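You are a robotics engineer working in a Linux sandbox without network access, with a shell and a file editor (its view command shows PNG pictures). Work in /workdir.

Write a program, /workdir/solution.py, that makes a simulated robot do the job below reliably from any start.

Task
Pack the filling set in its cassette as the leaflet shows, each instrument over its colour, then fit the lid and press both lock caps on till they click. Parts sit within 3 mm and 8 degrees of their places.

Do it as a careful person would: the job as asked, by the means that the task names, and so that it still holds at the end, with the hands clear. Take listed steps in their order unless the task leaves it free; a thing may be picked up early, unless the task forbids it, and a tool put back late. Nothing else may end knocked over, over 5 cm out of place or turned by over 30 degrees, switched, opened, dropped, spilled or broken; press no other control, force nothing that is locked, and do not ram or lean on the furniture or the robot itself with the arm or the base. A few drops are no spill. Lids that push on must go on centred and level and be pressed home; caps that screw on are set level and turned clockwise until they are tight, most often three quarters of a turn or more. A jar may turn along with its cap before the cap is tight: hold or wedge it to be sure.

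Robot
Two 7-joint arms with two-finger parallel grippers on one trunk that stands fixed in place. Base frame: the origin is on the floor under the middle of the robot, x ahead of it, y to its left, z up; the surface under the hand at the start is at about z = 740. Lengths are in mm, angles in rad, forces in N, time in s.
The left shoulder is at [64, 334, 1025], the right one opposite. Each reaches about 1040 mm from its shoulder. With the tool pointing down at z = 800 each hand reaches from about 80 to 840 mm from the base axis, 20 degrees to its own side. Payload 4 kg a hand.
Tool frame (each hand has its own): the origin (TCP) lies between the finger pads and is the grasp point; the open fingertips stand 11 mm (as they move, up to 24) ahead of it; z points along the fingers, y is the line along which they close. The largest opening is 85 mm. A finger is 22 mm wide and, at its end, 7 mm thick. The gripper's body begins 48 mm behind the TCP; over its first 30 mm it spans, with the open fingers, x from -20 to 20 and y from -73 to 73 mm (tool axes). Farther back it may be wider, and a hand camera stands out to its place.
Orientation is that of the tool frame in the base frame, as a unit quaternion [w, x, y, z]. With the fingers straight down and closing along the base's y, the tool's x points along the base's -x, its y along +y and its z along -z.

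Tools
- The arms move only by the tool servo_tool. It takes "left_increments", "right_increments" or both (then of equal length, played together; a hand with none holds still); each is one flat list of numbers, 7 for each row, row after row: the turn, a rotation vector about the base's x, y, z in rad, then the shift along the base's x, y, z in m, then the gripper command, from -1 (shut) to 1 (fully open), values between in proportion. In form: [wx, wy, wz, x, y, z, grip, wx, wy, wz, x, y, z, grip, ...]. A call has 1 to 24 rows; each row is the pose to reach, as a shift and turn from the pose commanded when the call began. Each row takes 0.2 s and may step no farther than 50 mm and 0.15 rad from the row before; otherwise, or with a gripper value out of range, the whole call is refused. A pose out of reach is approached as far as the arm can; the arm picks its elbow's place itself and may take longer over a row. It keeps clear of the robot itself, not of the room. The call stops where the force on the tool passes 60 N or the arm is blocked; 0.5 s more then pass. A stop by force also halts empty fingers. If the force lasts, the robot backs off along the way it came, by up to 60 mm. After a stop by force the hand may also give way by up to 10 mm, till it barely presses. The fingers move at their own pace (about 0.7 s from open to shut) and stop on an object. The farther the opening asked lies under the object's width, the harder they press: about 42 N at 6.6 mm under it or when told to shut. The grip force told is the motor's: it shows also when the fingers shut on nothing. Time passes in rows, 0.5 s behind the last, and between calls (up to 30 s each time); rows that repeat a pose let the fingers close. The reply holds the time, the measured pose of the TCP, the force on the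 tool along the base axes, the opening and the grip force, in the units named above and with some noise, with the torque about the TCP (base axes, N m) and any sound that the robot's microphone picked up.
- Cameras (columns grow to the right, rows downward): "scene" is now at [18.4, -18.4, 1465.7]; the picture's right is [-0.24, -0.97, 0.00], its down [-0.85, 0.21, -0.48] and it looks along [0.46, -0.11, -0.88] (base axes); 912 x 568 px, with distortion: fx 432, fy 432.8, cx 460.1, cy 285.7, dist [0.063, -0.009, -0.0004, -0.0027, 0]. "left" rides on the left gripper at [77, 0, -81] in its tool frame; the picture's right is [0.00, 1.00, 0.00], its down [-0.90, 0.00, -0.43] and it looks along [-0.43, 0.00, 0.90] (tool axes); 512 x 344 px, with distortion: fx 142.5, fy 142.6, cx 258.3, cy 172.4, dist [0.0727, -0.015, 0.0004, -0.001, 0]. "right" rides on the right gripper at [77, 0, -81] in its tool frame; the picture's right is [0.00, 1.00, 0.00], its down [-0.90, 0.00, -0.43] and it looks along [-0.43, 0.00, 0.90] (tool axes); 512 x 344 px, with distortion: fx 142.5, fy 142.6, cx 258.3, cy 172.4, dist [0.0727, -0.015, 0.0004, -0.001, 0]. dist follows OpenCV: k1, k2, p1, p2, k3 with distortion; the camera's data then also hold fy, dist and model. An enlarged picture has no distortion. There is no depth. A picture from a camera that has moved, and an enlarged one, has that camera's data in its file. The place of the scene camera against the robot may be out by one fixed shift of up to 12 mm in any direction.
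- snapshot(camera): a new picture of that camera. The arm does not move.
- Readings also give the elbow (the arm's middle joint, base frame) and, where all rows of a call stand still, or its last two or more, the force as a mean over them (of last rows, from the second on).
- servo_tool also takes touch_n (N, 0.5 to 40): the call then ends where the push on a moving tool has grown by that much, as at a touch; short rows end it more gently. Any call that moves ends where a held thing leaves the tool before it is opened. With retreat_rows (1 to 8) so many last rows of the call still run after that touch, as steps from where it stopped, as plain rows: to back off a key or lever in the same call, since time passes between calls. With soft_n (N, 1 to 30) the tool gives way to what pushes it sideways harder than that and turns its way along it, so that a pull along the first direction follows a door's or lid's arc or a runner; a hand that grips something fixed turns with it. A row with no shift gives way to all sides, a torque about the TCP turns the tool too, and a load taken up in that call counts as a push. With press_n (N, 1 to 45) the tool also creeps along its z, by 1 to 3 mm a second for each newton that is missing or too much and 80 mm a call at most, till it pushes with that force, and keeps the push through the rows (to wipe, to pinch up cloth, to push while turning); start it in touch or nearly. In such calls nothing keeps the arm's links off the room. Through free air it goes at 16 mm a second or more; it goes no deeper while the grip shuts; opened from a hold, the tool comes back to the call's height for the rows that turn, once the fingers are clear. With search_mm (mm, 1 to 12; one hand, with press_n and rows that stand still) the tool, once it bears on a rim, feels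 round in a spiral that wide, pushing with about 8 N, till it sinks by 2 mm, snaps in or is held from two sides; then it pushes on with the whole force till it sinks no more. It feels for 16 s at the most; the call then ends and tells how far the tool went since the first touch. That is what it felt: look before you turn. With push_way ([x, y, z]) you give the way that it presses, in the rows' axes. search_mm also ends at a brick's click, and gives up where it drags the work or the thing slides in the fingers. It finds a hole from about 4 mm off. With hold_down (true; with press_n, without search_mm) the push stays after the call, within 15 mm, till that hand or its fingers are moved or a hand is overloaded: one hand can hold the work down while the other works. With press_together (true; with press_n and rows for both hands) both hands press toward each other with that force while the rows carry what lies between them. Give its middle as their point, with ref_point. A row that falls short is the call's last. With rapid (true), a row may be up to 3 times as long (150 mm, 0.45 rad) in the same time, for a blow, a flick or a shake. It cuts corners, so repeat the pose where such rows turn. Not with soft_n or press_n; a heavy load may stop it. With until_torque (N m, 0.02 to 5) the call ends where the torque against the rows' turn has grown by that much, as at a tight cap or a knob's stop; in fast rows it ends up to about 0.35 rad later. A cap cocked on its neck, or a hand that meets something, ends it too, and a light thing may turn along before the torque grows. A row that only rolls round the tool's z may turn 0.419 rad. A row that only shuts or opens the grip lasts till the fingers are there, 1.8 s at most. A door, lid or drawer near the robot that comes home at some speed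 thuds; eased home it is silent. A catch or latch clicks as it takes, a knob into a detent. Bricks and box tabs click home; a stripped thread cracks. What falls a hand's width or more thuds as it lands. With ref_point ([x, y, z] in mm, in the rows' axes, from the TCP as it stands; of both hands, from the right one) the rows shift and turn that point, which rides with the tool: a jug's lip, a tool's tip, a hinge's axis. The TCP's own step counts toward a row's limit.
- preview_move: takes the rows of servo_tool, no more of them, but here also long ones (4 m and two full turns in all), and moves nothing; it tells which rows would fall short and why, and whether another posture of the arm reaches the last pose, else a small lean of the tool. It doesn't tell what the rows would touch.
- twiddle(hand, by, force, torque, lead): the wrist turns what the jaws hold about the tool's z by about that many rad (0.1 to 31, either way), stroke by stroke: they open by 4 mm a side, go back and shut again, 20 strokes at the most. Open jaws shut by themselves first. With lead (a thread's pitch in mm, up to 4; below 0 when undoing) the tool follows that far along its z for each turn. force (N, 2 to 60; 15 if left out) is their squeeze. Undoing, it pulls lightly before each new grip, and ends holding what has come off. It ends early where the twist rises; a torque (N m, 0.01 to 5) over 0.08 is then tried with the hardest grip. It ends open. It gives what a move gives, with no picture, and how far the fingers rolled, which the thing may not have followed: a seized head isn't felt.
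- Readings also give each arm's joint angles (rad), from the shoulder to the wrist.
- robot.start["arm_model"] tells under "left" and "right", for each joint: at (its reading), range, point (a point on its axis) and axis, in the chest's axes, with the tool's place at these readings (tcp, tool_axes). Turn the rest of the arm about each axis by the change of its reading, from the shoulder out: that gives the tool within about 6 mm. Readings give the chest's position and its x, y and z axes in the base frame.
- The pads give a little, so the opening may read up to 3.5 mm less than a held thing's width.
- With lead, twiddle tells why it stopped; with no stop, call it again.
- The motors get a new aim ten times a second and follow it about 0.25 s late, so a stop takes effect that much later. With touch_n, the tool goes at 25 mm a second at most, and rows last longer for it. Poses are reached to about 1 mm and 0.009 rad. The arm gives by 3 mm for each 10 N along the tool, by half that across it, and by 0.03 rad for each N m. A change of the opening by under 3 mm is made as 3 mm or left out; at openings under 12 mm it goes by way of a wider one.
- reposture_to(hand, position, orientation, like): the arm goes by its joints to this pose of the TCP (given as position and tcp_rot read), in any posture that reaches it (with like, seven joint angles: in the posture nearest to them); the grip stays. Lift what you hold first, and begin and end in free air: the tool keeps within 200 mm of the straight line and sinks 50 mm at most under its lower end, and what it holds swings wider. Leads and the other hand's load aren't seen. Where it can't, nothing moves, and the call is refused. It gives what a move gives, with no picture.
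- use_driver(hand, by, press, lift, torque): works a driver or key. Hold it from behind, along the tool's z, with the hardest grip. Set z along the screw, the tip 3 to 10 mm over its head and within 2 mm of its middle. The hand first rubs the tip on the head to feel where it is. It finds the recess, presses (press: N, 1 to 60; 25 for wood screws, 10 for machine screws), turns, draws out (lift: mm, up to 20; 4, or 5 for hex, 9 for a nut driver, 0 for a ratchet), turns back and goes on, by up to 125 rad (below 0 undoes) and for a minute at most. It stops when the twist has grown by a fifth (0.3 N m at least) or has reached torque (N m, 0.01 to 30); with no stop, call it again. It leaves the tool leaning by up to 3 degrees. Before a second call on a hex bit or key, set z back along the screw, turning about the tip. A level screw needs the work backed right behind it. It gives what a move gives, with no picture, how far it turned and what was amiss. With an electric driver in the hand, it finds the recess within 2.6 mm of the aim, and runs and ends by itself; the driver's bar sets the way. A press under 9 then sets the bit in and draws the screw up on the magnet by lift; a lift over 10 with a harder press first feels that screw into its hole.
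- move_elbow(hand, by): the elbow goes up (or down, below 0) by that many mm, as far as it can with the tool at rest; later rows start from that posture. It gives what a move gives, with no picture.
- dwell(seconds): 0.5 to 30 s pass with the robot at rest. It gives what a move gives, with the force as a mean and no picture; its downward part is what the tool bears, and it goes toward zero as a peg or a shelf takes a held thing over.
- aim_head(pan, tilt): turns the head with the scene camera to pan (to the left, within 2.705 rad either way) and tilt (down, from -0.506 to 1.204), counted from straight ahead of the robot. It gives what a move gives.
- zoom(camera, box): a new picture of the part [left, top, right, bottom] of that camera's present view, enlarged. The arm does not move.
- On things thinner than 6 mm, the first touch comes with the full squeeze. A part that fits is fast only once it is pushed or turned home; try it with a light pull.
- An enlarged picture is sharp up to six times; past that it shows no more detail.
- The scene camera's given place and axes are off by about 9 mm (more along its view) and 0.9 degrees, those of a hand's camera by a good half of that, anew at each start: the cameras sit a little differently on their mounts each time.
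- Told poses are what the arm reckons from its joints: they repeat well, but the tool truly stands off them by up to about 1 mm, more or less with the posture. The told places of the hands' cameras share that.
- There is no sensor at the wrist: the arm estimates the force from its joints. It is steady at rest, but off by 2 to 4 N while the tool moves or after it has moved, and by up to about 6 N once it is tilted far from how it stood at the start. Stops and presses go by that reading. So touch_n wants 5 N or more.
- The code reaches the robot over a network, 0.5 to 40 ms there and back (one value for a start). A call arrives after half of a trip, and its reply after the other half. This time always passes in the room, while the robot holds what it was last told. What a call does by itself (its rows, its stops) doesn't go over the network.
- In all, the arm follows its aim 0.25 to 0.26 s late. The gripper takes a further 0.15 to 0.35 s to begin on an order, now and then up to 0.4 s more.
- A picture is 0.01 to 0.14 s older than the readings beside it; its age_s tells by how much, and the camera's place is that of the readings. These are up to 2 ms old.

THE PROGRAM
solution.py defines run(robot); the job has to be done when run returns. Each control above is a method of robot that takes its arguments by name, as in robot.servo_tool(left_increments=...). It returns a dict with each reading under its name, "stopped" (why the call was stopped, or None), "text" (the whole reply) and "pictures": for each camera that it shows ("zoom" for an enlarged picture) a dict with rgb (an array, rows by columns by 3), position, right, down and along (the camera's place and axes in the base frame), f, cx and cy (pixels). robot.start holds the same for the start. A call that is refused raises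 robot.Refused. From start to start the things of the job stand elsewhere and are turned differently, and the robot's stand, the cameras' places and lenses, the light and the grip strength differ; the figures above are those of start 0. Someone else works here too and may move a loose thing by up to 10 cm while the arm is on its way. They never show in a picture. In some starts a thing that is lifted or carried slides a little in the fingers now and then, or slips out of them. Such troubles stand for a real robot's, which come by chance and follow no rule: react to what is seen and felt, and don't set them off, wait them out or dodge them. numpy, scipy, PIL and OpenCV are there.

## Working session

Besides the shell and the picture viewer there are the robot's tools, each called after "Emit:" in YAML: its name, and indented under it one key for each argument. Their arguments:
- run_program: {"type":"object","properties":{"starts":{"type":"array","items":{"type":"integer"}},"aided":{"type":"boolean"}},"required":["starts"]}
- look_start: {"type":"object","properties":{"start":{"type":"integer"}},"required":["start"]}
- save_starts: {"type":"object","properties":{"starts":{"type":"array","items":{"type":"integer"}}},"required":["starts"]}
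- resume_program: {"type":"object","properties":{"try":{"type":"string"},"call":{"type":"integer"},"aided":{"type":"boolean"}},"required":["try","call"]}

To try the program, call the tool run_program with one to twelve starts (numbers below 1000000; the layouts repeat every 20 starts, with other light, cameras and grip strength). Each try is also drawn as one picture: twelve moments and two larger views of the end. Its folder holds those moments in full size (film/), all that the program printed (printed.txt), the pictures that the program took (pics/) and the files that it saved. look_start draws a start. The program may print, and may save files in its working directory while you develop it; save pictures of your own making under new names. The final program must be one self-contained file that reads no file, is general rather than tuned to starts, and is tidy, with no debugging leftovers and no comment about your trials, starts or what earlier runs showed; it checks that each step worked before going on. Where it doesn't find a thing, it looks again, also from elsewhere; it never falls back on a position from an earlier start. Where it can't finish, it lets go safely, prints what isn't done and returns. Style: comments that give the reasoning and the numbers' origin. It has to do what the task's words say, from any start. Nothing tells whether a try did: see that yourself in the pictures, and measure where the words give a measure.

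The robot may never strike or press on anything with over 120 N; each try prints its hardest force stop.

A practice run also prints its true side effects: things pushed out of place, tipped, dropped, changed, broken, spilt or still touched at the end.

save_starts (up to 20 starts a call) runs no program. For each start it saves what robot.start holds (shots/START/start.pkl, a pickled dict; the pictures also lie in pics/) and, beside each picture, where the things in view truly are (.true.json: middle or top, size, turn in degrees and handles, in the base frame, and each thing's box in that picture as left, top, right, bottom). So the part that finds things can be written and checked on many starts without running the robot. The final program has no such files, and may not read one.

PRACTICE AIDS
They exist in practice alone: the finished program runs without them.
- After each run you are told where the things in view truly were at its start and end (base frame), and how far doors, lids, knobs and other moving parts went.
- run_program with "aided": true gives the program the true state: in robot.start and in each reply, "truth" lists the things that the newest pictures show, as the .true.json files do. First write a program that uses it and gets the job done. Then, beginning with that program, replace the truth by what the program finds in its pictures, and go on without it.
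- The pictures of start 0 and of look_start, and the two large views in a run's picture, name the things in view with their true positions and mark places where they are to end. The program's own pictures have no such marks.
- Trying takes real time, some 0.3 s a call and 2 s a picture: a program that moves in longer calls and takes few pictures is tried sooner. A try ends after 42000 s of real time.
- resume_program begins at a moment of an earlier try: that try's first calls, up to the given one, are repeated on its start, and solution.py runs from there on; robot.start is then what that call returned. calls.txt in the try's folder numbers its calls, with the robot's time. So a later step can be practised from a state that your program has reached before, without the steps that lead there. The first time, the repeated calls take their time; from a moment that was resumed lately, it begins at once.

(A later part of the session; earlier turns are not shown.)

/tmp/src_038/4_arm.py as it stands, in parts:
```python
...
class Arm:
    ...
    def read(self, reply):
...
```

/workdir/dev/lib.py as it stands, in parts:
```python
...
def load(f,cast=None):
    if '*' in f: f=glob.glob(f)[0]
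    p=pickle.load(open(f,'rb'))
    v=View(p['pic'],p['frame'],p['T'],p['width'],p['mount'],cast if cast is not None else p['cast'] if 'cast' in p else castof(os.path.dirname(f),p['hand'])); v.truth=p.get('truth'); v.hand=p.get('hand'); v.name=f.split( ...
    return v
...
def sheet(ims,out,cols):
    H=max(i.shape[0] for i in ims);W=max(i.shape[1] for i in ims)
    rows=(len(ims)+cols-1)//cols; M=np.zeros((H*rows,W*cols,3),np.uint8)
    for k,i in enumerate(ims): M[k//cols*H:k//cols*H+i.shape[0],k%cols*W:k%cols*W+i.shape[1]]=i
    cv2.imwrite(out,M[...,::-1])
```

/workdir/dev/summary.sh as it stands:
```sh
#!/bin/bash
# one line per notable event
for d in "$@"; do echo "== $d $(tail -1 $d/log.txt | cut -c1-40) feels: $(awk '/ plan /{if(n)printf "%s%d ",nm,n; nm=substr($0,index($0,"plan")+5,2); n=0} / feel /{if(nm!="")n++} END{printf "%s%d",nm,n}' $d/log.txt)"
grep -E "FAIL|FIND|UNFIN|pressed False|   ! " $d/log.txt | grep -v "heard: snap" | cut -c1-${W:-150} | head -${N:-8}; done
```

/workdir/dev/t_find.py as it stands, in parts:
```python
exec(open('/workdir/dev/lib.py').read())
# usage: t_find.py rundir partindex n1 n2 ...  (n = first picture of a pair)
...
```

Emit:
run_program:
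  starts: [200,201,202,203,204,205,206,207,208,209,210,211]

```text
start 200: the program ran to its end; ended at 788 s after 699 calls; force stops 0; side effects: none; picture: runs/038_start200/film.png
truly, at the start (base frame, mm): small bur holder middle [341.0, -150.0, 762.0], turned -90.0 degrees; small steel pot middle [257.0, -253.0, 762.0], turned -164.0 degrees; indicator card middle [291.0, -150.0, 762.0], turned -90.0 degrees; notched rack middle [338.0, -30.0, 759.0], turned 0.0 degrees; notched rack middle [288.0, -30.0, 759.0], turned 0.0 degrees; red handled mirror middle [361.0, -341.0, 763.0], turned -90.0 degrees; orange handled probe middle [451.0, -340.0, 763.0], turned -90.0 degrees; yellow handled probe middle [540.0, -340.0, 763.0], turned -90.0 degrees; green handled excavator middle [316.0, -327.0, 763.0], turned -90.0 degrees; blue handled plugger middle [496.0, -327.0, 763.0], turned -90.0 degrees; purple handled burnisher middle [406.0, -327.0, 763.0], turned -90.0 degrees; slotted steel lid middle [449.0, 153.0, 760.0], turned 0.0 degrees; lock cap middle [288.0, 185.0, 757.0], turned -90.0 degrees; lock cap middle [289.0, 149.0, 757.0], turned 113.0 degrees; leaflet middle [693.0, -78.0, 873.0], turned -91.0 degrees; filling set cassette middle [474.0, -85.0, 771.0], turned -90.0 degrees
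truly, at the end (base frame, mm): small bur holder middle [551.0, -29.0, 765.0], turned -90.0 degrees; indicator card middle [551.0, -91.0, 765.0], turned -90.0 degrees; notched rack middle [459.0, -127.0, 762.0], turned -90.0 degrees; notched rack middle [459.0, -43.0, 762.0], turned -90.0 degrees; red handled mirror middle [400.0, -99.0, 766.0], turned -90.0 degrees; orange handled probe middle [423.0, -98.0, 766.0], turned -90.0 degrees; yellow handled probe middle [446.0, -98.0, 766.0], turned -90.0 degrees; green handled excavator middle [471.0, -85.0, 766.0], turned -89.0 degrees; blue handled plugger middle [495.0, -85.0, 766.0], turned -90.0 degrees; purple handled burnisher middle [519.0, -85.0, 766.0], turned -90.0 degrees; slotted steel lid middle [474.0, -84.0, 790.0], turned -90.0 degrees; lock cap middle [474.0, -196.0, 791.0], turned 0.0 degrees; lock cap middle [474.0, 26.0, 791.0], turned 143.0 degrees; orange t-shirt middle [725.0, 320.0, 779.0], its own corners (two of the hem, then the upper outer ends) [[644.0, 325.0, 746.0], [720.0, 343.0, 745.0], [741.0, 222.0, 745.0], [664.0, 393.0, 747.0]], the middle of its top edge [817.0, 267.0, 746.0], 17% lying open; linen tub middle [716.0, 310.0, 782.0], turned -90.0 degrees; filling set cassette middle [474.0, -85.0, 771.0], turned -90.0 degrees
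The set is packed and locked.

start 201: the program ran to its end; ended at 657 s after 520 calls; force stops 0; side effects: none; picture: runs/038_start201/film.png
truly, at the start (base frame, mm): small bur holder middle [320.0, 125.0, 762.0], turned 171.0 degrees; small steel pot middle [243.0, 4.0, 756.0], turned 150.0 degrees; indicator card middle [291.0, -100.0, 762.0], turned -90.0 degrees; notched rack middle [338.0, 20.0, 759.0], turned 0.0 degrees; notched rack middle [288.0, 20.0, 759.0], turned 0.0 degrees; red handled mirror middle [361.0, -291.0, 763.0], turned -90.0 degrees; orange handled probe middle [451.0, -290.0, 763.0], turned -90.0 degrees; yellow handled probe middle [540.0, -289.0, 763.0], turned -90.0 degrees; green handled excavator middle [316.0, -277.0, 763.0], turned -90.0 degrees; blue handled plugger middle [496.0, -277.0, 763.0], turned -90.0 degrees; purple handled burnisher middle [406.0, -277.0, 763.0], turned -90.0 degrees; slotted steel lid middle [470.0, 264.0, 760.0], turned -92.0 degrees; lock cap middle [287.0, 264.0, 757.0], turned -105.0 degrees; lock cap middle [281.0, 174.0, 757.0], turned 37.0 degrees; leaflet middle [702.0, -39.0, 873.0], turned -91.0 degrees; filling set cassette middle [474.0, -35.0, 771.0], turned -90.0 degrees
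truly, at the end (base frame, mm): small bur holder middle [552.0, 22.0, 765.0], turned -89.0 degrees; small steel pot middle [551.0, -98.0, 765.0], turned -29.0 degrees; indicator card middle [552.0, -41.0, 765.0], turned -90.0 degrees; notched rack middle [460.0, -76.0, 762.0], turned -90.0 degrees; notched rack middle [460.0, 8.0, 762.0], turned -90.0 degrees; red handled mirror middle [400.0, -49.0, 766.0], turned -90.0 degrees; orange handled probe middle [424.0, -48.0, 766.0], turned -90.0 degrees; yellow handled probe middle [446.0, -46.0, 766.0], turned -90.0 degrees; green handled excavator middle [472.0, -35.0, 766.0], turned -90.0 degrees; blue handled plugger middle [496.0, -35.0, 766.0], turned -90.0 degrees; purple handled burnisher middle [520.0, -34.0, 766.0], turned -90.0 degrees; slotted steel lid middle [474.0, -34.0, 790.0], turned -90.0 degrees; lock cap middle [475.0, 77.0, 791.0], turned -74.0 degrees; lock cap middle [475.0, -145.0, 791.0], turned 98.0 degrees; orange t-shirt middle [725.0, 370.0, 779.0], its own corners (two of the hem, then the upper outer ends) [[644.0, 375.0, 746.0], [720.0, 393.0, 745.0], [741.0, 272.0, 745.0], [664.0, 443.0, 747.0]], the middle of its top edge [817.0, 317.0, 746.0], 17% lying open; linen tub middle [716.0, 360.0, 782.0], turned -90.0 degrees
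The set is packed and locked.

start 202: the program ran to its end; ended at 762 s after 669 calls; force stops 0; side effects: none; picture: runs/038_start202/film.png
truly, at the start (base frame, mm): small bur holder middle [341.0, -50.0, 762.0], turned -90.0 degrees; small steel pot middle [277.0, -137.0, 762.0], turned -27.0 degrees; indicator card middle [291.0, -50.0, 762.0], turned -90.0 degrees; notched rack middle [338.0, 70.0, 759.0], turned 0.0 degrees; notched rack middle [288.0, 70.0, 759.0], turned 0.0 degrees; red handled mirror middle [361.0, -241.0, 763.0], turned -90.0 degrees; orange handled probe middle [451.0, -240.0, 763.0], turned -90.0 degrees; yellow handled probe middle [540.0, -240.0, 763.0], turned -90.0 degrees; green handled excavator middle [316.0, -227.0, 763.0], turned -90.0 degrees; blue handled plugger middle [496.0, -227.0, 763.0], turned -90.0 degrees; purple handled burnisher middle [406.0, -227.0, 763.0], turned -90.0 degrees; slotted steel lid middle [449.0, 253.0, 760.0], turned 0.0 degrees; lock cap middle [288.0, 285.0, 757.0], turned -90.0 degrees; lock cap middle [288.0, 215.0, 757.0], turned -90.0 degrees; filling set cassette middle [474.0, 15.0, 771.0], turned -90.0 degrees; work board middle [416.0, 15.0, 751.0], turned -90.0 degrees
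truly, at the end (base frame, mm): small bur holder middle [551.0, 71.0, 765.0], turned -90.0 degrees; small steel pot middle [550.0, -49.0, 765.0], turned 153.0 degrees; indicator card middle [551.0, 9.0, 765.0], turned -90.0 degrees; notched rack middle [459.0, 57.0, 762.0], turned -90.0 degrees; notched rack middle [459.0, -27.0, 762.0], turned -90.0 degrees; red handled mirror middle [400.0, 1.0, 766.0], turned -90.0 degrees; orange handled probe middle [424.0, 2.0, 766.0], turned -90.0 degrees; yellow handled probe middle [446.0, 3.0, 766.0], turned -90.0 degrees; green handled excavator middle [472.0, 15.0, 766.0], turned -90.0 degrees; blue handled plugger middle [496.0, 15.0, 766.0], turned -90.0 degrees; purple handled burnisher middle [519.0, 15.0, 766.0], turned -90.0 degrees; slotted steel lid middle [475.0, 14.0, 790.0], turned -90.0 degrees; lock cap middle [474.0, -96.0, 791.0], turned -69.0 degrees; lock cap middle [474.0, 126.0, 791.0], turned -28.0 degrees; orange t-shirt middle [725.0, 420.0, 779.0], its own corners (two of the hem, then the upper outer ends) [[644.0, 425.0, 746.0], [720.0, 443.0, 745.0], [741.0, 322.0, 745.0], [664.0, 493.0, 747.0]], the middle of its top edge [817.0, 367.0, 746.0], 17% lying open; linen tub middle [716.0, 410.0, 782.0], turned -90.0 degrees
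The set is packed and locked.

start 203: the program ran to its end; ended at 624 s after 528 calls; force stops 0; side effects: none; picture: runs/038_start203/film.png
truly, at the start (base frame, mm): small bur holder middle [402.0, -169.0, 762.0], turned 95.0 degrees; small steel pot middle [308.0, -272.0, 762.0], turned 30.0 degrees; indicator card middle [341.0, -150.0, 762.0], turned -90.0 degrees; notched rack middle [388.0, -30.0, 759.0], turned 0.0 degrees; notched rack middle [348.0, 11.0, 759.0], turned -8.0 degrees; red handled mirror middle [411.0, -341.0, 763.0], turned -90.0 degrees; orange handled probe middle [501.0, -340.0, 763.0], turned -90.0 degrees; yellow handled probe middle [590.0, -339.0, 763.0], turned -90.0 degrees; green handled excavator middle [366.0, -327.0, 763.0], turned -90.0 degrees; blue handled plugger middle [546.0, -327.0, 763.0], turned -90.0 degrees; purple handled burnisher middle [456.0, -327.0, 763.0], turned -90.0 degrees; slotted steel lid middle [499.0, 153.0, 760.0], turned 0.0 degrees; lock cap middle [338.0, 185.0, 757.0], turned -90.0 degrees; lock cap middle [340.0, 144.0, 757.0], turned 26.0 degrees; filling set cassette middle [524.0, -85.0, 771.0], turned -90.0 degrees; work board middle [466.0, -85.0, 751.0], turned -90.0 degrees
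truly, at the end (base frame, mm): small bur holder middle [600.0, -29.0, 765.0], turned 90.0 degrees; small steel pot middle [600.0, -148.0, 765.0], turned 150.0 degrees; indicator card middle [601.0, -91.0, 765.0], turned -90.0 degrees; notched rack middle [509.0, -42.0, 762.0], turned -90.0 degrees; notched rack middle [509.0, -126.0, 762.0], turned -90.0 degrees; red handled mirror middle [449.0, -99.0, 766.0], turned -90.0 degrees; orange handled probe middle [473.0, -98.0, 766.0], turned -90.0 degrees; yellow handled probe middle [496.0, -97.0, 766.0], turned -90.0 degrees; green handled excavator middle [521.0, -85.0, 766.0], turned -90.0 degrees; blue handled plugger middle [545.0, -85.0, 766.0], turned -90.0 degrees; purple handled burnisher middle [569.0, -85.0, 766.0], turned -90.0 degrees; slotted steel lid middle [523.0, -84.0, 790.0], turned -90.0 degrees; lock cap middle [523.0, 27.0, 791.0], turned -90.0 degrees; lock cap middle [524.0, -195.0, 791.0], turned -4.0 degrees; orange t-shirt middle [775.0, 320.0, 779.0], its own corners (two of the hem, then the upper outer ends) [[694.0, 325.0, 746.0], [770.0, 343.0, 745.0], [791.0, 222.0, 745.0], [714.0, 393.0, 747.0]], the middle of its top edge [867.0, 268.0, 746.0], 17% lying open; linen tub middle [766.0, 310.0, 782.0], turned -90.0 degrees
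The set is packed and locked.

start 204: the program ran to its end; ended at 588 s after 481 calls; force stops 0; side effects: none; picture: runs/038_start204/film.png
truly, at the start (base frame, mm): small bur holder middle [441.0, -150.0, 762.0], turned -90.0 degrees; small steel pot middle [371.0, -273.0, 762.0], turned 43.0 degrees; indicator card middle [391.0, -150.0, 762.0], turned -90.0 degrees; notched rack middle [438.0, -30.0, 759.0], turned 0.0 degrees; notched rack middle [388.0, -30.0, 759.0], turned 0.0 degrees; red handled mirror middle [461.0, -341.0, 763.0], turned -90.0 degrees; orange handled probe middle [551.0, -340.0, 763.0], turned -90.0 degrees; yellow handled probe middle [640.0, -340.0, 763.0], turned -90.0 degrees; green handled excavator middle [416.0, -327.0, 763.0], turned -90.0 degrees; blue handled plugger middle [596.0, -327.0, 763.0], turned -90.0 degrees; purple handled burnisher middle [506.0, -327.0, 763.0], turned -90.0 degrees; slotted steel lid middle [549.0, 153.0, 760.0], turned 0.0 degrees; lock cap middle [390.0, 150.0, 757.0], turned -42.0 degrees; lock cap middle [385.0, 75.0, 757.0], turned -170.0 degrees; work board middle [516.0, -85.0, 751.0], turned -90.0 degrees; filling set cassette middle [574.0, -85.0, 771.0], turned -90.0 degrees
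truly, at the end (base frame, mm): small bur holder middle [651.0, -28.0, 765.0], turned -90.0 degrees; small steel pot middle [651.0, -148.0, 765.0], turned 42.0 degrees; indicator card middle [652.0, -90.0, 765.0], turned -90.0 degrees; notched rack middle [560.0, -127.0, 762.0], turned -90.0 degrees; notched rack middle [560.0, -42.0, 762.0], turned -90.0 degrees; red handled mirror middle [500.0, -99.0, 766.0], turned -90.0 degrees; orange handled probe middle [524.0, -98.0, 766.0], turned -90.0 degrees; yellow handled probe middle [547.0, -98.0, 766.0], turned -90.0 degrees; green handled excavator middle [572.0, -85.0, 766.0], turned -90.0 degrees; blue handled plugger middle [596.0, -84.0, 766.0], turned -90.0 degrees; purple handled burnisher middle [620.0, -85.0, 766.0], turned -90.0 degrees; slotted steel lid middle [575.0, -85.0, 790.0], turned -90.0 degrees; lock cap middle [575.0, 26.0, 791.0], turned -40.0 degrees; lock cap middle [575.0, -196.0, 791.0], turned 123.0 degrees; linen tub middle [816.0, 310.0, 782.0], turned -90.0 degrees; orange t-shirt middle [825.0, 320.0, 779.0], its own corners (two of the hem, then the upper outer ends) [[744.0, 325.0, 746.0], [820.0, 343.0, 745.0], [841.0, 222.0, 745.0], [764.0, 393.0, 747.0]], the middle of its top edge [917.0, 267.0, 746.0], 17% lying open
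The set is packed and locked.

start 205: the program ran to its end; ended at 675 s after 528 calls; force stops 0; side effects: none; picture: runs/038_start205/film.png
truly, at the start (base frame, mm): small bur holder middle [391.0, -50.0, 762.0], turned -90.0 degrees; small steel pot middle [510.0, -137.0, 762.0], turned -26.0 degrees; indicator card middle [341.0, -50.0, 762.0], turned -90.0 degrees; notched rack middle [388.0, 70.0, 759.0], turned 0.0 degrees; notched rack middle [329.0, 59.0, 759.0], turned 10.0 degrees; red handled mirror middle [411.0, -241.0, 763.0], turned -90.0 degrees; orange handled probe middle [501.0, -240.0, 763.0], turned -90.0 degrees; yellow handled probe middle [590.0, -239.0, 763.0], turned -90.0 degrees; green handled excavator middle [366.0, -227.0, 763.0], turned -90.0 degrees; blue handled plugger middle [546.0, -227.0, 763.0], turned -90.0 degrees; purple handled burnisher middle [456.0, -227.0, 763.0], turned -90.0 degrees; slotted steel lid middle [499.0, 253.0, 760.0], turned 0.0 degrees; lock cap middle [327.0, 255.0, 757.0], turned -105.0 degrees; lock cap middle [338.0, 215.0, 757.0], turned -90.0 degrees; filling set cassette middle [524.0, 15.0, 771.0], turned -90.0 degrees; work board middle [466.0, 15.0, 751.0], turned -90.0 degrees
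truly, at the end (base frame, mm): small bur holder middle [601.0, 72.0, 765.0], turned -90.0 degrees; small steel pot middle [602.0, -48.0, 765.0], turned -56.0 degrees; indicator card middle [601.0, 9.0, 765.0], turned -90.0 degrees; notched rack middle [509.0, 58.0, 762.0], turned -90.0 degrees; notched rack middle [510.0, -26.0, 762.0], turned -90.0 degrees; red handled mirror middle [450.0, 2.0, 766.0], turned -90.0 degrees; orange handled probe middle [474.0, 3.0, 766.0], turned -90.0 degrees; yellow handled probe middle [496.0, 3.0, 766.0], turned -90.0 degrees; green handled excavator middle [521.0, 15.0, 766.0], turned -90.0 degrees; blue handled plugger middle [546.0, 16.0, 766.0], turned -90.0 degrees; purple handled burnisher middle [570.0, 16.0, 766.0], turned -90.0 degrees; slotted steel lid middle [525.0, 16.0, 790.0], turned -90.0 degrees; lock cap middle [524.0, 127.0, 791.0], turned -75.0 degrees; lock cap middle [524.0, -95.0, 791.0], turned -29.0 degrees; orange t-shirt middle [775.0, 420.0, 779.0], its own corners (two of the hem, then the upper outer ends) [[694.0, 425.0, 746.0], [770.0, 443.0, 745.0], [791.0, 322.0, 745.0], [714.0, 493.0, 747.0]], the middle of its top edge [867.0, 368.0, 746.0], 17% lying open; linen tub middle [766.0, 410.0, 782.0], turned -90.0 degrees
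The set is packed and locked.

start 206: the program ran to its end; ended at 543 s after 408 calls; force stops 0; side effects: none; picture: runs/038_start206/film.png
truly, at the start (base frame, mm): small bur holder middle [391.0, -50.0, 762.0], turned -90.0 degrees; small steel pot middle [318.0, -170.0, 762.0], turned 2.0 degrees; indicator card middle [341.0, -50.0, 762.0], turned -90.0 degrees; notched rack middle [388.0, 70.0, 759.0], turned 0.0 degrees; notched rack middle [338.0, 70.0, 759.0], turned 0.0 degrees; red handled mirror middle [411.0, -241.0, 763.0], turned -90.0 degrees; orange handled probe middle [501.0, -240.0, 763.0], turned -90.0 degrees; yellow handled probe middle [590.0, -239.0, 763.0], turned -90.0 degrees; green handled excavator middle [366.0, -227.0, 763.0], turned -90.0 degrees; blue handled plugger middle [546.0, -227.0, 763.0], turned -90.0 degrees; purple handled burnisher middle [456.0, -227.0, 763.0], turned -90.0 degrees; slotted steel lid middle [499.0, 253.0, 760.0], turned 0.0 degrees; lock cap middle [353.0, 223.0, 757.0], turned 4.0 degrees; lock cap middle [340.0, 172.0, 757.0], turned -148.0 degrees; filling set cassette middle [524.0, 15.0, 771.0], turned -90.0 degrees; work board middle [466.0, 15.0, 751.0], turned -90.0 degrees
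truly, at the end (base frame, mm): small bur holder middle [391.0, -50.0, 762.0], turned -90.0 degrees; small steel pot middle [318.0, -170.0, 762.0], turned 2.0 degrees; indicator card middle [512.0, 3.0, 764.0], turned -163.0 degrees; notched rack middle [508.0, 57.0, 762.0], turned -90.0 degrees; notched rack middle [508.0, -27.0, 762.0], turned -90.0 degrees; red handled mirror middle [448.0, 1.0, 766.0], turned -90.0 degrees; orange handled probe middle [472.0, 2.0, 766.0], turned -90.0 degrees; yellow handled probe middle [495.0, 3.0, 766.0], turned -90.0 degrees; green handled excavator middle [520.0, 15.0, 766.0], turned -90.0 degrees; blue handled plugger middle [545.0, 15.0, 766.0], turned -90.0 degrees; purple handled burnisher middle [568.0, 15.0, 766.0], turned -90.0 degrees; slotted steel lid middle [499.0, 253.0, 760.0], turned 0.0 degrees; lock cap middle [353.0, 223.0, 757.0], turned 4.0 degrees; lock cap middle [340.0, 172.0, 757.0], turned -148.0 degrees; orange t-shirt middle [775.0, 420.0, 779.0], its own corners (two of the hem, then the upper outer ends) [[694.0, 425.0, 746.0], [770.0, 443.0, 745.0], [791.0, 322.0, 745.0], [714.0, 493.0, 747.0]], the middle of its top edge [867.0, 368.0, 746.0], 17% lying open; linen tub middle [766.0, 410.0, 782.0], turned -90.0 degrees
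Stopped: the card can't be gripped where it lies
Not done: card, pot, bur holder, lid, lock cap, lock cap

start 207: the program ran to its end; ended at 685 s after 562 calls; force stops 0; side effects: none; picture: runs/038_start207/film.png
truly, at the start (base frame, mm): small bur holder middle [391.0, -150.0, 762.0], turned -90.0 degrees; small steel pot middle [320.0, -203.0, 762.0], turned -23.0 degrees; indicator card middle [341.0, -150.0, 762.0], turned -90.0 degrees; notched rack middle [388.0, -30.0, 759.0], turned 0.0 degrees; notched rack middle [338.0, -30.0, 759.0], turned 0.0 degrees; red handled mirror middle [411.0, -341.0, 763.0], turned -90.0 degrees; orange handled probe middle [501.0, -340.0, 763.0], turned -90.0 degrees; yellow handled probe middle [590.0, -339.0, 763.0], turned -90.0 degrees; green handled excavator middle [366.0, -327.0, 763.0], turned -90.0 degrees; blue handled plugger middle [546.0, -327.0, 763.0], turned -90.0 degrees; purple handled burnisher middle [456.0, -327.0, 763.0], turned -90.0 degrees; slotted steel lid middle [499.0, 153.0, 760.0], turned 0.0 degrees; lock cap middle [338.0, 185.0, 757.0], turned -90.0 degrees; lock cap middle [331.0, 143.0, 757.0], turned 14.0 degrees; work board middle [466.0, -85.0, 751.0], turned -90.0 degrees; filling set cassette middle [524.0, -85.0, 771.0], turned -90.0 degrees
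truly, at the end (base frame, mm): small bur holder middle [600.0, -29.0, 765.0], turned -90.0 degrees; small steel pot middle [601.0, -149.0, 765.0], turned 98.0 degrees; indicator card middle [601.0, -91.0, 765.0], turned -90.0 degrees; notched rack middle [509.0, -127.0, 762.0], turned -90.0 degrees; notched rack middle [509.0, -43.0, 762.0], turned -90.0 degrees; red handled mirror middle [449.0, -99.0, 766.0], turned -90.0 degrees; orange handled probe middle [473.0, -98.0, 766.0], turned -90.0 degrees; yellow handled probe middle [496.0, -98.0, 766.0], turned -90.0 degrees; green handled excavator middle [521.0, -84.0, 766.0], turned -90.0 degrees; blue handled plugger middle [545.0, -85.0, 766.0], turned -90.0 degrees; purple handled burnisher middle [569.0, -85.0, 766.0], turned -90.0 degrees; slotted steel lid middle [524.0, -85.0, 790.0], turned -90.0 degrees; lock cap middle [524.0, 26.0, 791.0], turned -89.0 degrees; lock cap middle [524.0, -196.0, 791.0], turned -16.0 degrees; orange t-shirt middle [775.0, 320.0, 779.0], its own corners (two of the hem, then the upper outer ends) [[694.0, 325.0, 746.0], [770.0, 343.0, 745.0], [791.0, 222.0, 745.0], [714.0, 393.0, 747.0]], the middle of its top edge [867.0, 268.0, 746.0], 17% lying open; linen tub middle [766.0, 310.0, 782.0], turned -90.0 degrees
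The set is packed and locked.

start 208: the program ran to its end; ended at 672 s after 528 calls; force stops 0; side effects: none; picture: runs/038_start208/film.png
truly, at the start (base frame, mm): small bur holder middle [375.0, -157.0, 762.0], turned -135.0 degrees; small steel pot middle [293.0, -153.0, 756.0], turned -33.0 degrees; indicator card middle [341.0, -150.0, 762.0], turned -90.0 degrees; notched rack middle [388.0, -30.0, 759.0], turned 0.0 degrees; notched rack middle [338.0, -30.0, 759.0], turned 0.0 degrees; red handled mirror middle [411.0, -341.0, 763.0], turned -90.0 degrees; orange handled probe middle [501.0, -340.0, 763.0], turned -90.0 degrees; yellow handled probe middle [590.0, -339.0, 763.0], turned -90.0 degrees; green handled excavator middle [366.0, -327.0, 763.0], turned -90.0 degrees; blue handled plugger middle [546.0, -327.0, 763.0], turned -90.0 degrees; purple handled burnisher middle [456.0, -327.0, 763.0], turned -90.0 degrees; slotted steel lid middle [499.0, 153.0, 760.0], turned 0.0 degrees; lock cap middle [341.0, 171.0, 757.0], turned 101.0 degrees; lock cap middle [351.0, 122.0, 757.0], turned -63.0 degrees; filling set cassette middle [524.0, -85.0, 771.0], turned -90.0 degrees; work board middle [466.0, -85.0, 751.0], turned -90.0 degrees
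truly, at the end (base frame, mm): small bur holder middle [602.0, -28.0, 765.0], turned -90.0 degrees; small steel pot middle [601.0, -148.0, 765.0], turned -153.0 degrees; indicator card middle [601.0, -91.0, 765.0], turned -90.0 degrees; notched rack middle [509.0, -126.0, 762.0], turned -90.0 degrees; notched rack middle [509.0, -42.0, 762.0], turned -90.0 degrees; red handled mirror middle [449.0, -98.0, 766.0], turned -90.0 degrees; orange handled probe middle [473.0, -98.0, 766.0], turned -90.0 degrees; yellow handled probe middle [495.0, -97.0, 766.0], turned -90.0 degrees; green handled excavator middle [521.0, -85.0, 766.0], turned -90.0 degrees; blue handled plugger middle [545.0, -85.0, 766.0], turned -90.0 degrees; purple handled burnisher middle [569.0, -85.0, 766.0], turned -90.0 degrees; slotted steel lid middle [525.0, -84.0, 790.0], turned -90.0 degrees; lock cap middle [524.0, 27.0, 791.0], turned 100.0 degrees; lock cap middle [524.0, -195.0, 791.0], turned -93.0 degrees; orange t-shirt middle [775.0, 320.0, 779.0], its own corners (two of the hem, then the upper outer ends) [[694.0, 325.0, 746.0], [770.0, 343.0, 745.0], [791.0, 222.0, 745.0], [714.0, 393.0, 747.0]], the middle of its top edge [867.0, 268.0, 746.0], 17% lying open; linen tub middle [766.0, 310.0, 782.0], turned -90.0 degrees
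The set is packed and locked.

start 209: the program ran to its end; ended at 661 s after 550 calls; force stops 0; side effects: none; picture: runs/038_start209/film.png
truly, at the start (base frame, mm): small bur holder middle [333.0, -137.0, 762.0], turned -75.0 degrees; small steel pot middle [260.0, -135.0, 762.0], turned 160.0 degrees; indicator card middle [291.0, -100.0, 762.0], turned -90.0 degrees; notched rack middle [338.0, 20.0, 759.0], turned 0.0 degrees; notched rack middle [288.0, 20.0, 759.0], turned 0.0 degrees; red handled mirror middle [361.0, -291.0, 763.0], turned -90.0 degrees; orange handled probe middle [451.0, -290.0, 763.0], turned -90.0 degrees; yellow handled probe middle [540.0, -290.0, 763.0], turned -90.0 degrees; green handled excavator middle [316.0, -277.0, 763.0], turned -90.0 degrees; blue handled plugger middle [496.0, -277.0, 763.0], turned -90.0 degrees; purple handled burnisher middle [406.0, -277.0, 763.0], turned -90.0 degrees; slotted steel lid middle [449.0, 203.0, 760.0], turned 0.0 degrees; lock cap middle [304.0, 232.0, 757.0], turned 13.0 degrees; lock cap middle [288.0, 165.0, 757.0], turned -90.0 degrees; filling set cassette middle [474.0, -35.0, 771.0], turned -90.0 degrees; work board middle [416.0, -35.0, 751.0], turned -90.0 degrees
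truly, at the end (base frame, mm): small bur holder middle [551.0, 21.0, 765.0], turned -90.0 degrees; small steel pot middle [551.0, -99.0, 765.0], turned -78.0 degrees; indicator card middle [551.0, -41.0, 765.0], turned -90.0 degrees; notched rack middle [460.0, -77.0, 762.0], turned -90.0 degrees; notched rack middle [460.0, 8.0, 762.0], turned -90.0 degrees; red handled mirror middle [400.0, -49.0, 766.0], turned -90.0 degrees; orange handled probe middle [424.0, -48.0, 766.0], turned -89.0 degrees; yellow handled probe middle [447.0, -48.0, 766.0], turned -90.0 degrees; green handled excavator middle [472.0, -36.0, 766.0], turned -90.0 degrees; blue handled plugger middle [496.0, -35.0, 766.0], turned -90.0 degrees; purple handled burnisher middle [520.0, -35.0, 766.0], turned -90.0 degrees; slotted steel lid middle [475.0, -35.0, 790.0], turned -90.0 degrees; lock cap middle [475.0, -146.0, 791.0], turned 75.0 degrees; lock cap middle [474.0, 76.0, 791.0], turned -60.0 degrees; orange t-shirt middle [725.0, 370.0, 779.0], its own corners (two of the hem, then the upper outer ends) [[644.0, 375.0, 746.0], [720.0, 393.0, 745.0], [741.0, 272.0, 745.0], [664.0, 443.0, 747.0]], the middle of its top edge [817.0, 317.0, 746.0], 17% lying open; linen tub middle [716.0, 360.0, 782.0], turned -90.0 degrees
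The set is packed and locked.

start 210: the program ran to its end; ended at 770 s after 601 calls; force stops 0; side effects: none; picture: runs/038_start210/film.png
truly, at the start (base frame, mm): small bur holder middle [341.0, -100.0, 762.0], turned -90.0 degrees; small steel pot middle [226.0, -160.0, 751.0], turned -91.0 degrees; indicator card middle [291.0, -100.0, 762.0], turned -90.0 degrees; notched rack middle [338.0, 20.0, 759.0], turned 0.0 degrees; notched rack middle [288.0, 20.0, 759.0], turned 0.0 degrees; red handled mirror middle [361.0, -291.0, 763.0], turned -90.0 degrees; orange handled probe middle [451.0, -290.0, 763.0], turned -90.0 degrees; yellow handled probe middle [540.0, -289.0, 763.0], turned -90.0 degrees; green handled excavator middle [316.0, -277.0, 763.0], turned -90.0 degrees; blue handled plugger middle [496.0, -277.0, 763.0], turned -90.0 degrees; purple handled burnisher middle [406.0, -277.0, 763.0], turned -90.0 degrees; slotted steel lid middle [449.0, 203.0, 760.0], turned 0.0 degrees; lock cap middle [288.0, 235.0, 757.0], turned -90.0 degrees; lock cap middle [288.0, 165.0, 757.0], turned -90.0 degrees; filling set cassette middle [474.0, -35.0, 771.0], turned -90.0 degrees; work board middle [416.0, -35.0, 751.0], turned -90.0 degrees
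truly, at the end (base frame, mm): small bur holder middle [550.0, 21.0, 765.0], turned -90.0 degrees; small steel pot middle [551.0, -99.0, 765.0], turned 32.0 degrees; indicator card middle [550.0, -42.0, 765.0], turned -90.0 degrees; notched rack middle [459.0, 7.0, 762.0], turned -90.0 degrees; notched rack middle [459.0, -77.0, 762.0], turned -90.0 degrees; red handled mirror middle [399.0, -49.0, 766.0], turned -90.0 degrees; orange handled probe middle [423.0, -49.0, 766.0], turned -90.0 degrees; yellow handled probe middle [445.0, -48.0, 766.0], turned -90.0 degrees; green handled excavator middle [471.0, -36.0, 766.0], turned -90.0 degrees; blue handled plugger middle [495.0, -36.0, 766.0], turned -90.0 degrees; purple handled burnisher middle [519.0, -35.0, 766.0], turned -90.0 degrees; slotted steel lid middle [473.0, -35.0, 790.0], turned -90.0 degrees; lock cap middle [474.0, -146.0, 791.0], turned -26.0 degrees; lock cap middle [474.0, 76.0, 791.0], turned -60.0 degrees; orange t-shirt middle [725.0, 370.0, 779.0], its own corners (two of the hem, then the upper outer ends) [[644.0, 375.0, 746.0], [720.0, 393.0, 745.0], [741.0, 272.0, 745.0], [664.0, 443.0, 747.0]], the middle of its top edge [817.0, 318.0, 746.0], 17% lying open; linen tub middle [716.0, 360.0, 782.0], turned -90.0 degrees
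The set is packed and locked.

start 211: the program ran to its end; ended at 590 s after 485 calls; force stops 0; side effects: none; picture: runs/038_start211/film.png
truly, at the start (base frame, mm): small bur holder middle [341.0, -100.0, 762.0], turned -90.0 degrees; small steel pot middle [370.0, -198.0, 762.0], turned 0.0 degrees; indicator card middle [291.0, -100.0, 762.0], turned -90.0 degrees; notched rack middle [338.0, 20.0, 759.0], turned 0.0 degrees; notched rack middle [288.0, 20.0, 759.0], turned 0.0 degrees; red handled mirror middle [361.0, -291.0, 763.0], turned -90.0 degrees; orange handled probe middle [451.0, -290.0, 763.0], turned -90.0 degrees; yellow handled probe middle [540.0, -289.0, 763.0], turned -90.0 degrees; green handled excavator middle [316.0, -277.0, 763.0], turned -90.0 degrees; blue handled plugger middle [496.0, -277.0, 763.0], turned -90.0 degrees; purple handled burnisher middle [406.0, -277.0, 763.0], turned -90.0 degrees; slotted steel lid middle [449.0, 203.0, 760.0], turned 0.0 degrees; lock cap middle [288.0, 235.0, 757.0], turned -90.0 degrees; lock cap middle [288.0, 165.0, 757.0], turned -90.0 degrees; filling set cassette middle [474.0, -35.0, 771.0], turned -90.0 degrees; work board middle [416.0, -35.0, 751.0], turned -90.0 degrees
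truly, at the end (base frame, mm): small bur holder middle [552.0, 22.0, 765.0], turned -90.0 degrees; small steel pot middle [551.0, -98.0, 765.0], turned -30.0 degrees; indicator card middle [551.0, -40.0, 765.0], turned -90.0 degrees; notched rack middle [459.0, -76.0, 762.0], turned -90.0 degrees; notched rack middle [459.0, 8.0, 762.0], turned -90.0 degrees; red handled mirror middle [399.0, -48.0, 766.0], turned -90.0 degrees; orange handled probe middle [423.0, -48.0, 766.0], turned -90.0 degrees; yellow handled probe middle [445.0, -47.0, 766.0], turned -90.0 degrees; green handled excavator middle [471.0, -35.0, 766.0], turned -90.0 degrees; blue handled plugger middle [495.0, -36.0, 766.0], turned -90.0 degrees; purple handled burnisher middle [519.0, -34.0, 766.0], turned -90.0 degrees; slotted steel lid middle [475.0, -35.0, 790.0], turned -90.0 degrees; lock cap middle [474.0, 77.0, 791.0], turned -28.0 degrees; lock cap middle [474.0, -145.0, 791.0], turned -61.0 degrees; orange t-shirt middle [725.0, 370.0, 779.0], its own corners (two of the hem, then the upper outer ends) [[644.0, 375.0, 746.0], [720.0, 393.0, 745.0], [741.0, 272.0, 745.0], [664.0, 443.0, 747.0]], the middle of its top edge [817.0, 318.0, 746.0], 17% lying open; linen tub middle [716.0, 360.0, 782.0], turned -90.0 degrees
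The set is packed and locked.
```

```bash
cd /workdir; N=7 W=140 dev/summary.sh runs/038_start2*; n=$(grep -n "plan card" runs/038_start206/log.txt | head -1 | cut -d: -f1); sed -n "$n,\$p" runs/038_start206/log.txt | cut -c1-180; ls runs/038_start206/*.pkl | grep -v state | tail -22 | head -8
```

```text
== runs/038_start200 [ 699  788.5] end 2149s feels: no22 no1 no1 re1 or1 ye1 gr1 bl1 pu1 ca11 po1 bu1 li1 lo2 lo2
[ 240  285.4] LOWER FAILED notched rack 11.6
[ 259  306.3] FIND notched rack (-136.6,54.7,0.0|90.1 t0) []
== runs/038_start201 [ 520  656.8] end 1976s feels: no1 no1 re1 or1 ye1 gr1 bl1 pu1 ca2 po1 bu1 li1 lo2 lo2
[  94  174.4] FIND pot (-224.3,38.2,-5.0|-179.1 t32) []
[ 127  212.8] TAKE FAILED notched rack
[ 131  215.7] FIND notched rack (-127.6,-10.0,0.0|89.7 t0) []
== runs/038_start202 [ 669  761.8] end 2075s feels: no11 no1 re3 or1 ye1 gr1 bl1 pu1 ca2 po13 bu1 li1 lo2 lo2
== runs/038_start203 [ 528  623.6] end 1936s feels: no3 no1 re1 or1 ye1 gr1 bl1 pu1 ca2 po1 bu3 li1 lo2 lo2
== runs/038_start204 [ 481  587.6] end 1816s feels: no1 no1 re1 or1 ye1 gr1 bl1 pu1 ca2 po1 bu2 li1 lo2 lo2
== runs/038_start205 [ 528  675.4] end 1950s feels: no1 no1 re1 or1 ye1 gr1 bl1 pu1 ca2 po1 bu1 li1 lo2 lo2
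[ 118  192.5] TAKE FAILED notched rack
[ 122  195.4] FIND notched rack (-186.6,66.8,0.0|93.2 t0) []
[ 258  360.9]    ! servo_tool stopped in row 5 (right hand): the held thing left the tool; the commanded pose is now the measured one ['stop
[ 258  360.9]    MOVE FAILED [ 0.66 -0.15  0.2 ] [0.11 0.03 0.08] [0.19, 0.794, 0.019, 1.388, -0.054, 1.147, 1.419]
[ 258  360.9] LOWER FAILED blue instrument 0.0
[ 265  367.7] FIND blue instrument (22.3,-241.3,13.0|-90.4 t0) []
[ 410  540.5]    ! servo_tool stopped in row 4 (left hand): the held thing left the tool; the commanded pose is now the measured one ['stopp
== runs/038_start206 [ 408  543.3] end 1819s feels: no2 no1 re3 or1 ye1 gr1 bl1 bl1 pu1 ca0
[ 270  356.0]    ! servo_tool stopped in row 7 (right hand): the held thing left the tool; the commanded pose is now the measured one ['stop
[ 270  356.0]    MOVE FAILED [-0.01  0.57 -1.2 ] [-0.26  0.11 -0.03] [0.593, 1.0, 0.082, 0.944, -0.168, 1.372, 1.073]
[ 270  356.0] LOWER FAILED blue instrument 0.0
[ 277  362.7] FIND blue instrument (19.7,-41.0,15.5|-87.7 t0) []
[ 313  429.3]    ! servo_tool stopped in row 5 (right hand): the held thing left the tool; the commanded pose is now the measured one ['stop
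[ 313  429.3]    MOVE FAILED [-0.16  0.78  0.7 ] [ 0.   -0.23  0.  ] [0.445, 0.82, 0.475, 1.412, -0.382, 1.192, -1.468]
[ 313  429.3] LOWER FAILED blue instrument 0.0
== runs/038_start207 [ 562  685.5] end 1962s feels: no2 no5 re1 or1 ye1 gr1 bl1 pu1 ca2 po1 bu3 li1 lo2 lo2
[ 102  187.3] FIND bur holder (-134.4,-65.7,0.0|-90.0 t0) []
== runs/038_start208 [ 528  671.6] end 2012s feels: no1 no1 re1 or1 ye1 gr1 bl1 pu1 ca2 po1 po1 bu1 li1 lo2 lo2
[ 104  183.2] FIND pot (-224.9,-68.4,-5.0|-174.1 t32) []
== runs/038_start209 [ 550  660.9] end 1995s feels: no1 no5 re1 or1 ye1 gr1 bl1 pu1 ca2 po1 bu3 li1 lo2 lo2
== runs/038_start210 [ 601  770.4] end 2159s feels: no1 no1 re1 or1 ye1 gr1 bl1 pu1 ca2 po1 po1 po1 bu8 li3 lo2 lo2
[  81  148.8] FIND pot (-235.4,-123.5,1.0|-176.1 t90) []
[ 469  624.8] LOWER FAILED bur holder 34.7
[ 477  633.5] FIND bur holder (76.2,55.4,2.5|-89.4 t0) []
== runs/038_start211 [ 485  590.1] end 1896s feels: no1 no1 re1 or1 ye1 gr1 bl1 pu1 ca2 po1 bu1 li1 lo2 lo2
[ 374  496.8] plan card right (-183.0,-65.1,0.0|-90.0 t0) (77.0,-6.0,2.5|-90.0 t0) w 1.8 lean 0 0
[ 376  499.4]    follow #61 0.79 (-183.0,-65.1,0.0|-90.0 t0) -> (-182.1,-65.1,0.0|-89.6 t0)
[ 378  501.0]    follow #62 0.81 (-182.1,-65.1,0.0|-89.6 t0) -> (-181.9,-65.4,0.0|-89.6 t0)
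[ 380  504.1]    grip 0 1.6 20.6
[ 382  507.5]    ! servo_tool stopped in row 6 (right hand): the held thing left the tool; the commanded pose is now the measured one ['stopped in row 6 (right hand): the held thin
[ 382  507.5]    MOVE FAILED [-10.93  -3.15  -0.78] [-0.24  0.4   0.19] [0.468, 0.939, -0.225, 1.021, 0.194, 1.208, 0.899]
[ 382  507.5] LOWER FAILED card 0.0
[ 383  508.6]    grip 5.3 6.0 0.1
[ 389  513.7] inspect [65.86 -9.28  0.  ] () right
[ 389  513.7]    spot #64 card ['0.54(-91.2,13.4,7.0|-90.0 t0)', '0.50(51.6,8.4,7.0|-90.1 t0)']
[ 393  520.7] inspect [-91.18  13.41  19.  ] (np.float64(46.65202069091936),) right
[ 393  520.7]    spot #66 card ['0.49(-90.8,30.2,7.0|-90.6 t0)', '0.45(-89.8,33.6,20.0|-90.1 t0)']
[ 397  525.5] inspect [51.62  8.44 19.  ] (np.float64(46.65202069091936),) right
[ 401  530.0] inspect [51.37 -9.73 19.  ] (np.float64(46.65202069091936),) right
[ 405  535.4] inspect [-70. -70.   0.] () right
[ 405  535.4]    spot #72 card ['0.56(69.9,-97.8,7.0|-3.6 t0)', '0.39(-175.7,-63.0,0.0|-82.0 t0)']
[ 405  535.4] FIND card (69.9,-97.8,7.0|-3.6 t0) []
[ 408  543.3] end 1819s
runs/038_start206/051_inspect.pkl
runs/038_start206/052_inspect.pkl
runs/038_start206/053_sight_blue.pkl
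runs/038_start206/054_sight_blue.pkl
runs/038_start206/055_refit_blue.pkl
runs/038_start206/056_sight_blue.pkl
runs/038_start206/057_sight_purple.pkl
runs/038_start206/058_sight_purple.pkl
```

```bash
cd /workdir; cat > /tmp/a.py <<'E'
exec(open('/workdir/dev/lib.py').read())
ims=[]
for f in ['038_start206/063*','038_start206/064*','038_start206/071*']:
    v=load('runs/'+f); im=cv2.resize(v.rgb[40:320,120:440],None,fx=2,fy=2,interpolation=cv2.INTER_CUBIC); cv2.putText(im,v.name,(3,14),0,0.5,(255,255,0),1); ims.append(im)
sheet(ims,'/tmp/o.png',3)
E
OMP_NUM_THREADS=1 python /tmp/a.py; grep -h "left the tool" runs/0{26,28,34,38}_*/log.txt | wc -l; for f in runs/0{26,28,34,38}_*/log.txt; do awk -v f=$f '/ plan /{nm=$0; sub(/.*plan /,"",nm); nm=substr(nm,1,10)} /left the tool/{s=s "|" nm} END{if(s)print f,s}' $f; done
```

```text
12
runs/028_start179/log.txt |notched ra
runs/028_start199/log.txt |pot right |bur holder
runs/034_start165/log.txt |bur holder
runs/034_start171/log.txt |lock cap l
runs/034_start172/log.txt |lid left (
runs/034_start178/log.txt |lid left (
runs/038_start205/log.txt |blue instr|lid left (
runs/038_start206/log.txt |blue instr|blue instr|card right
```

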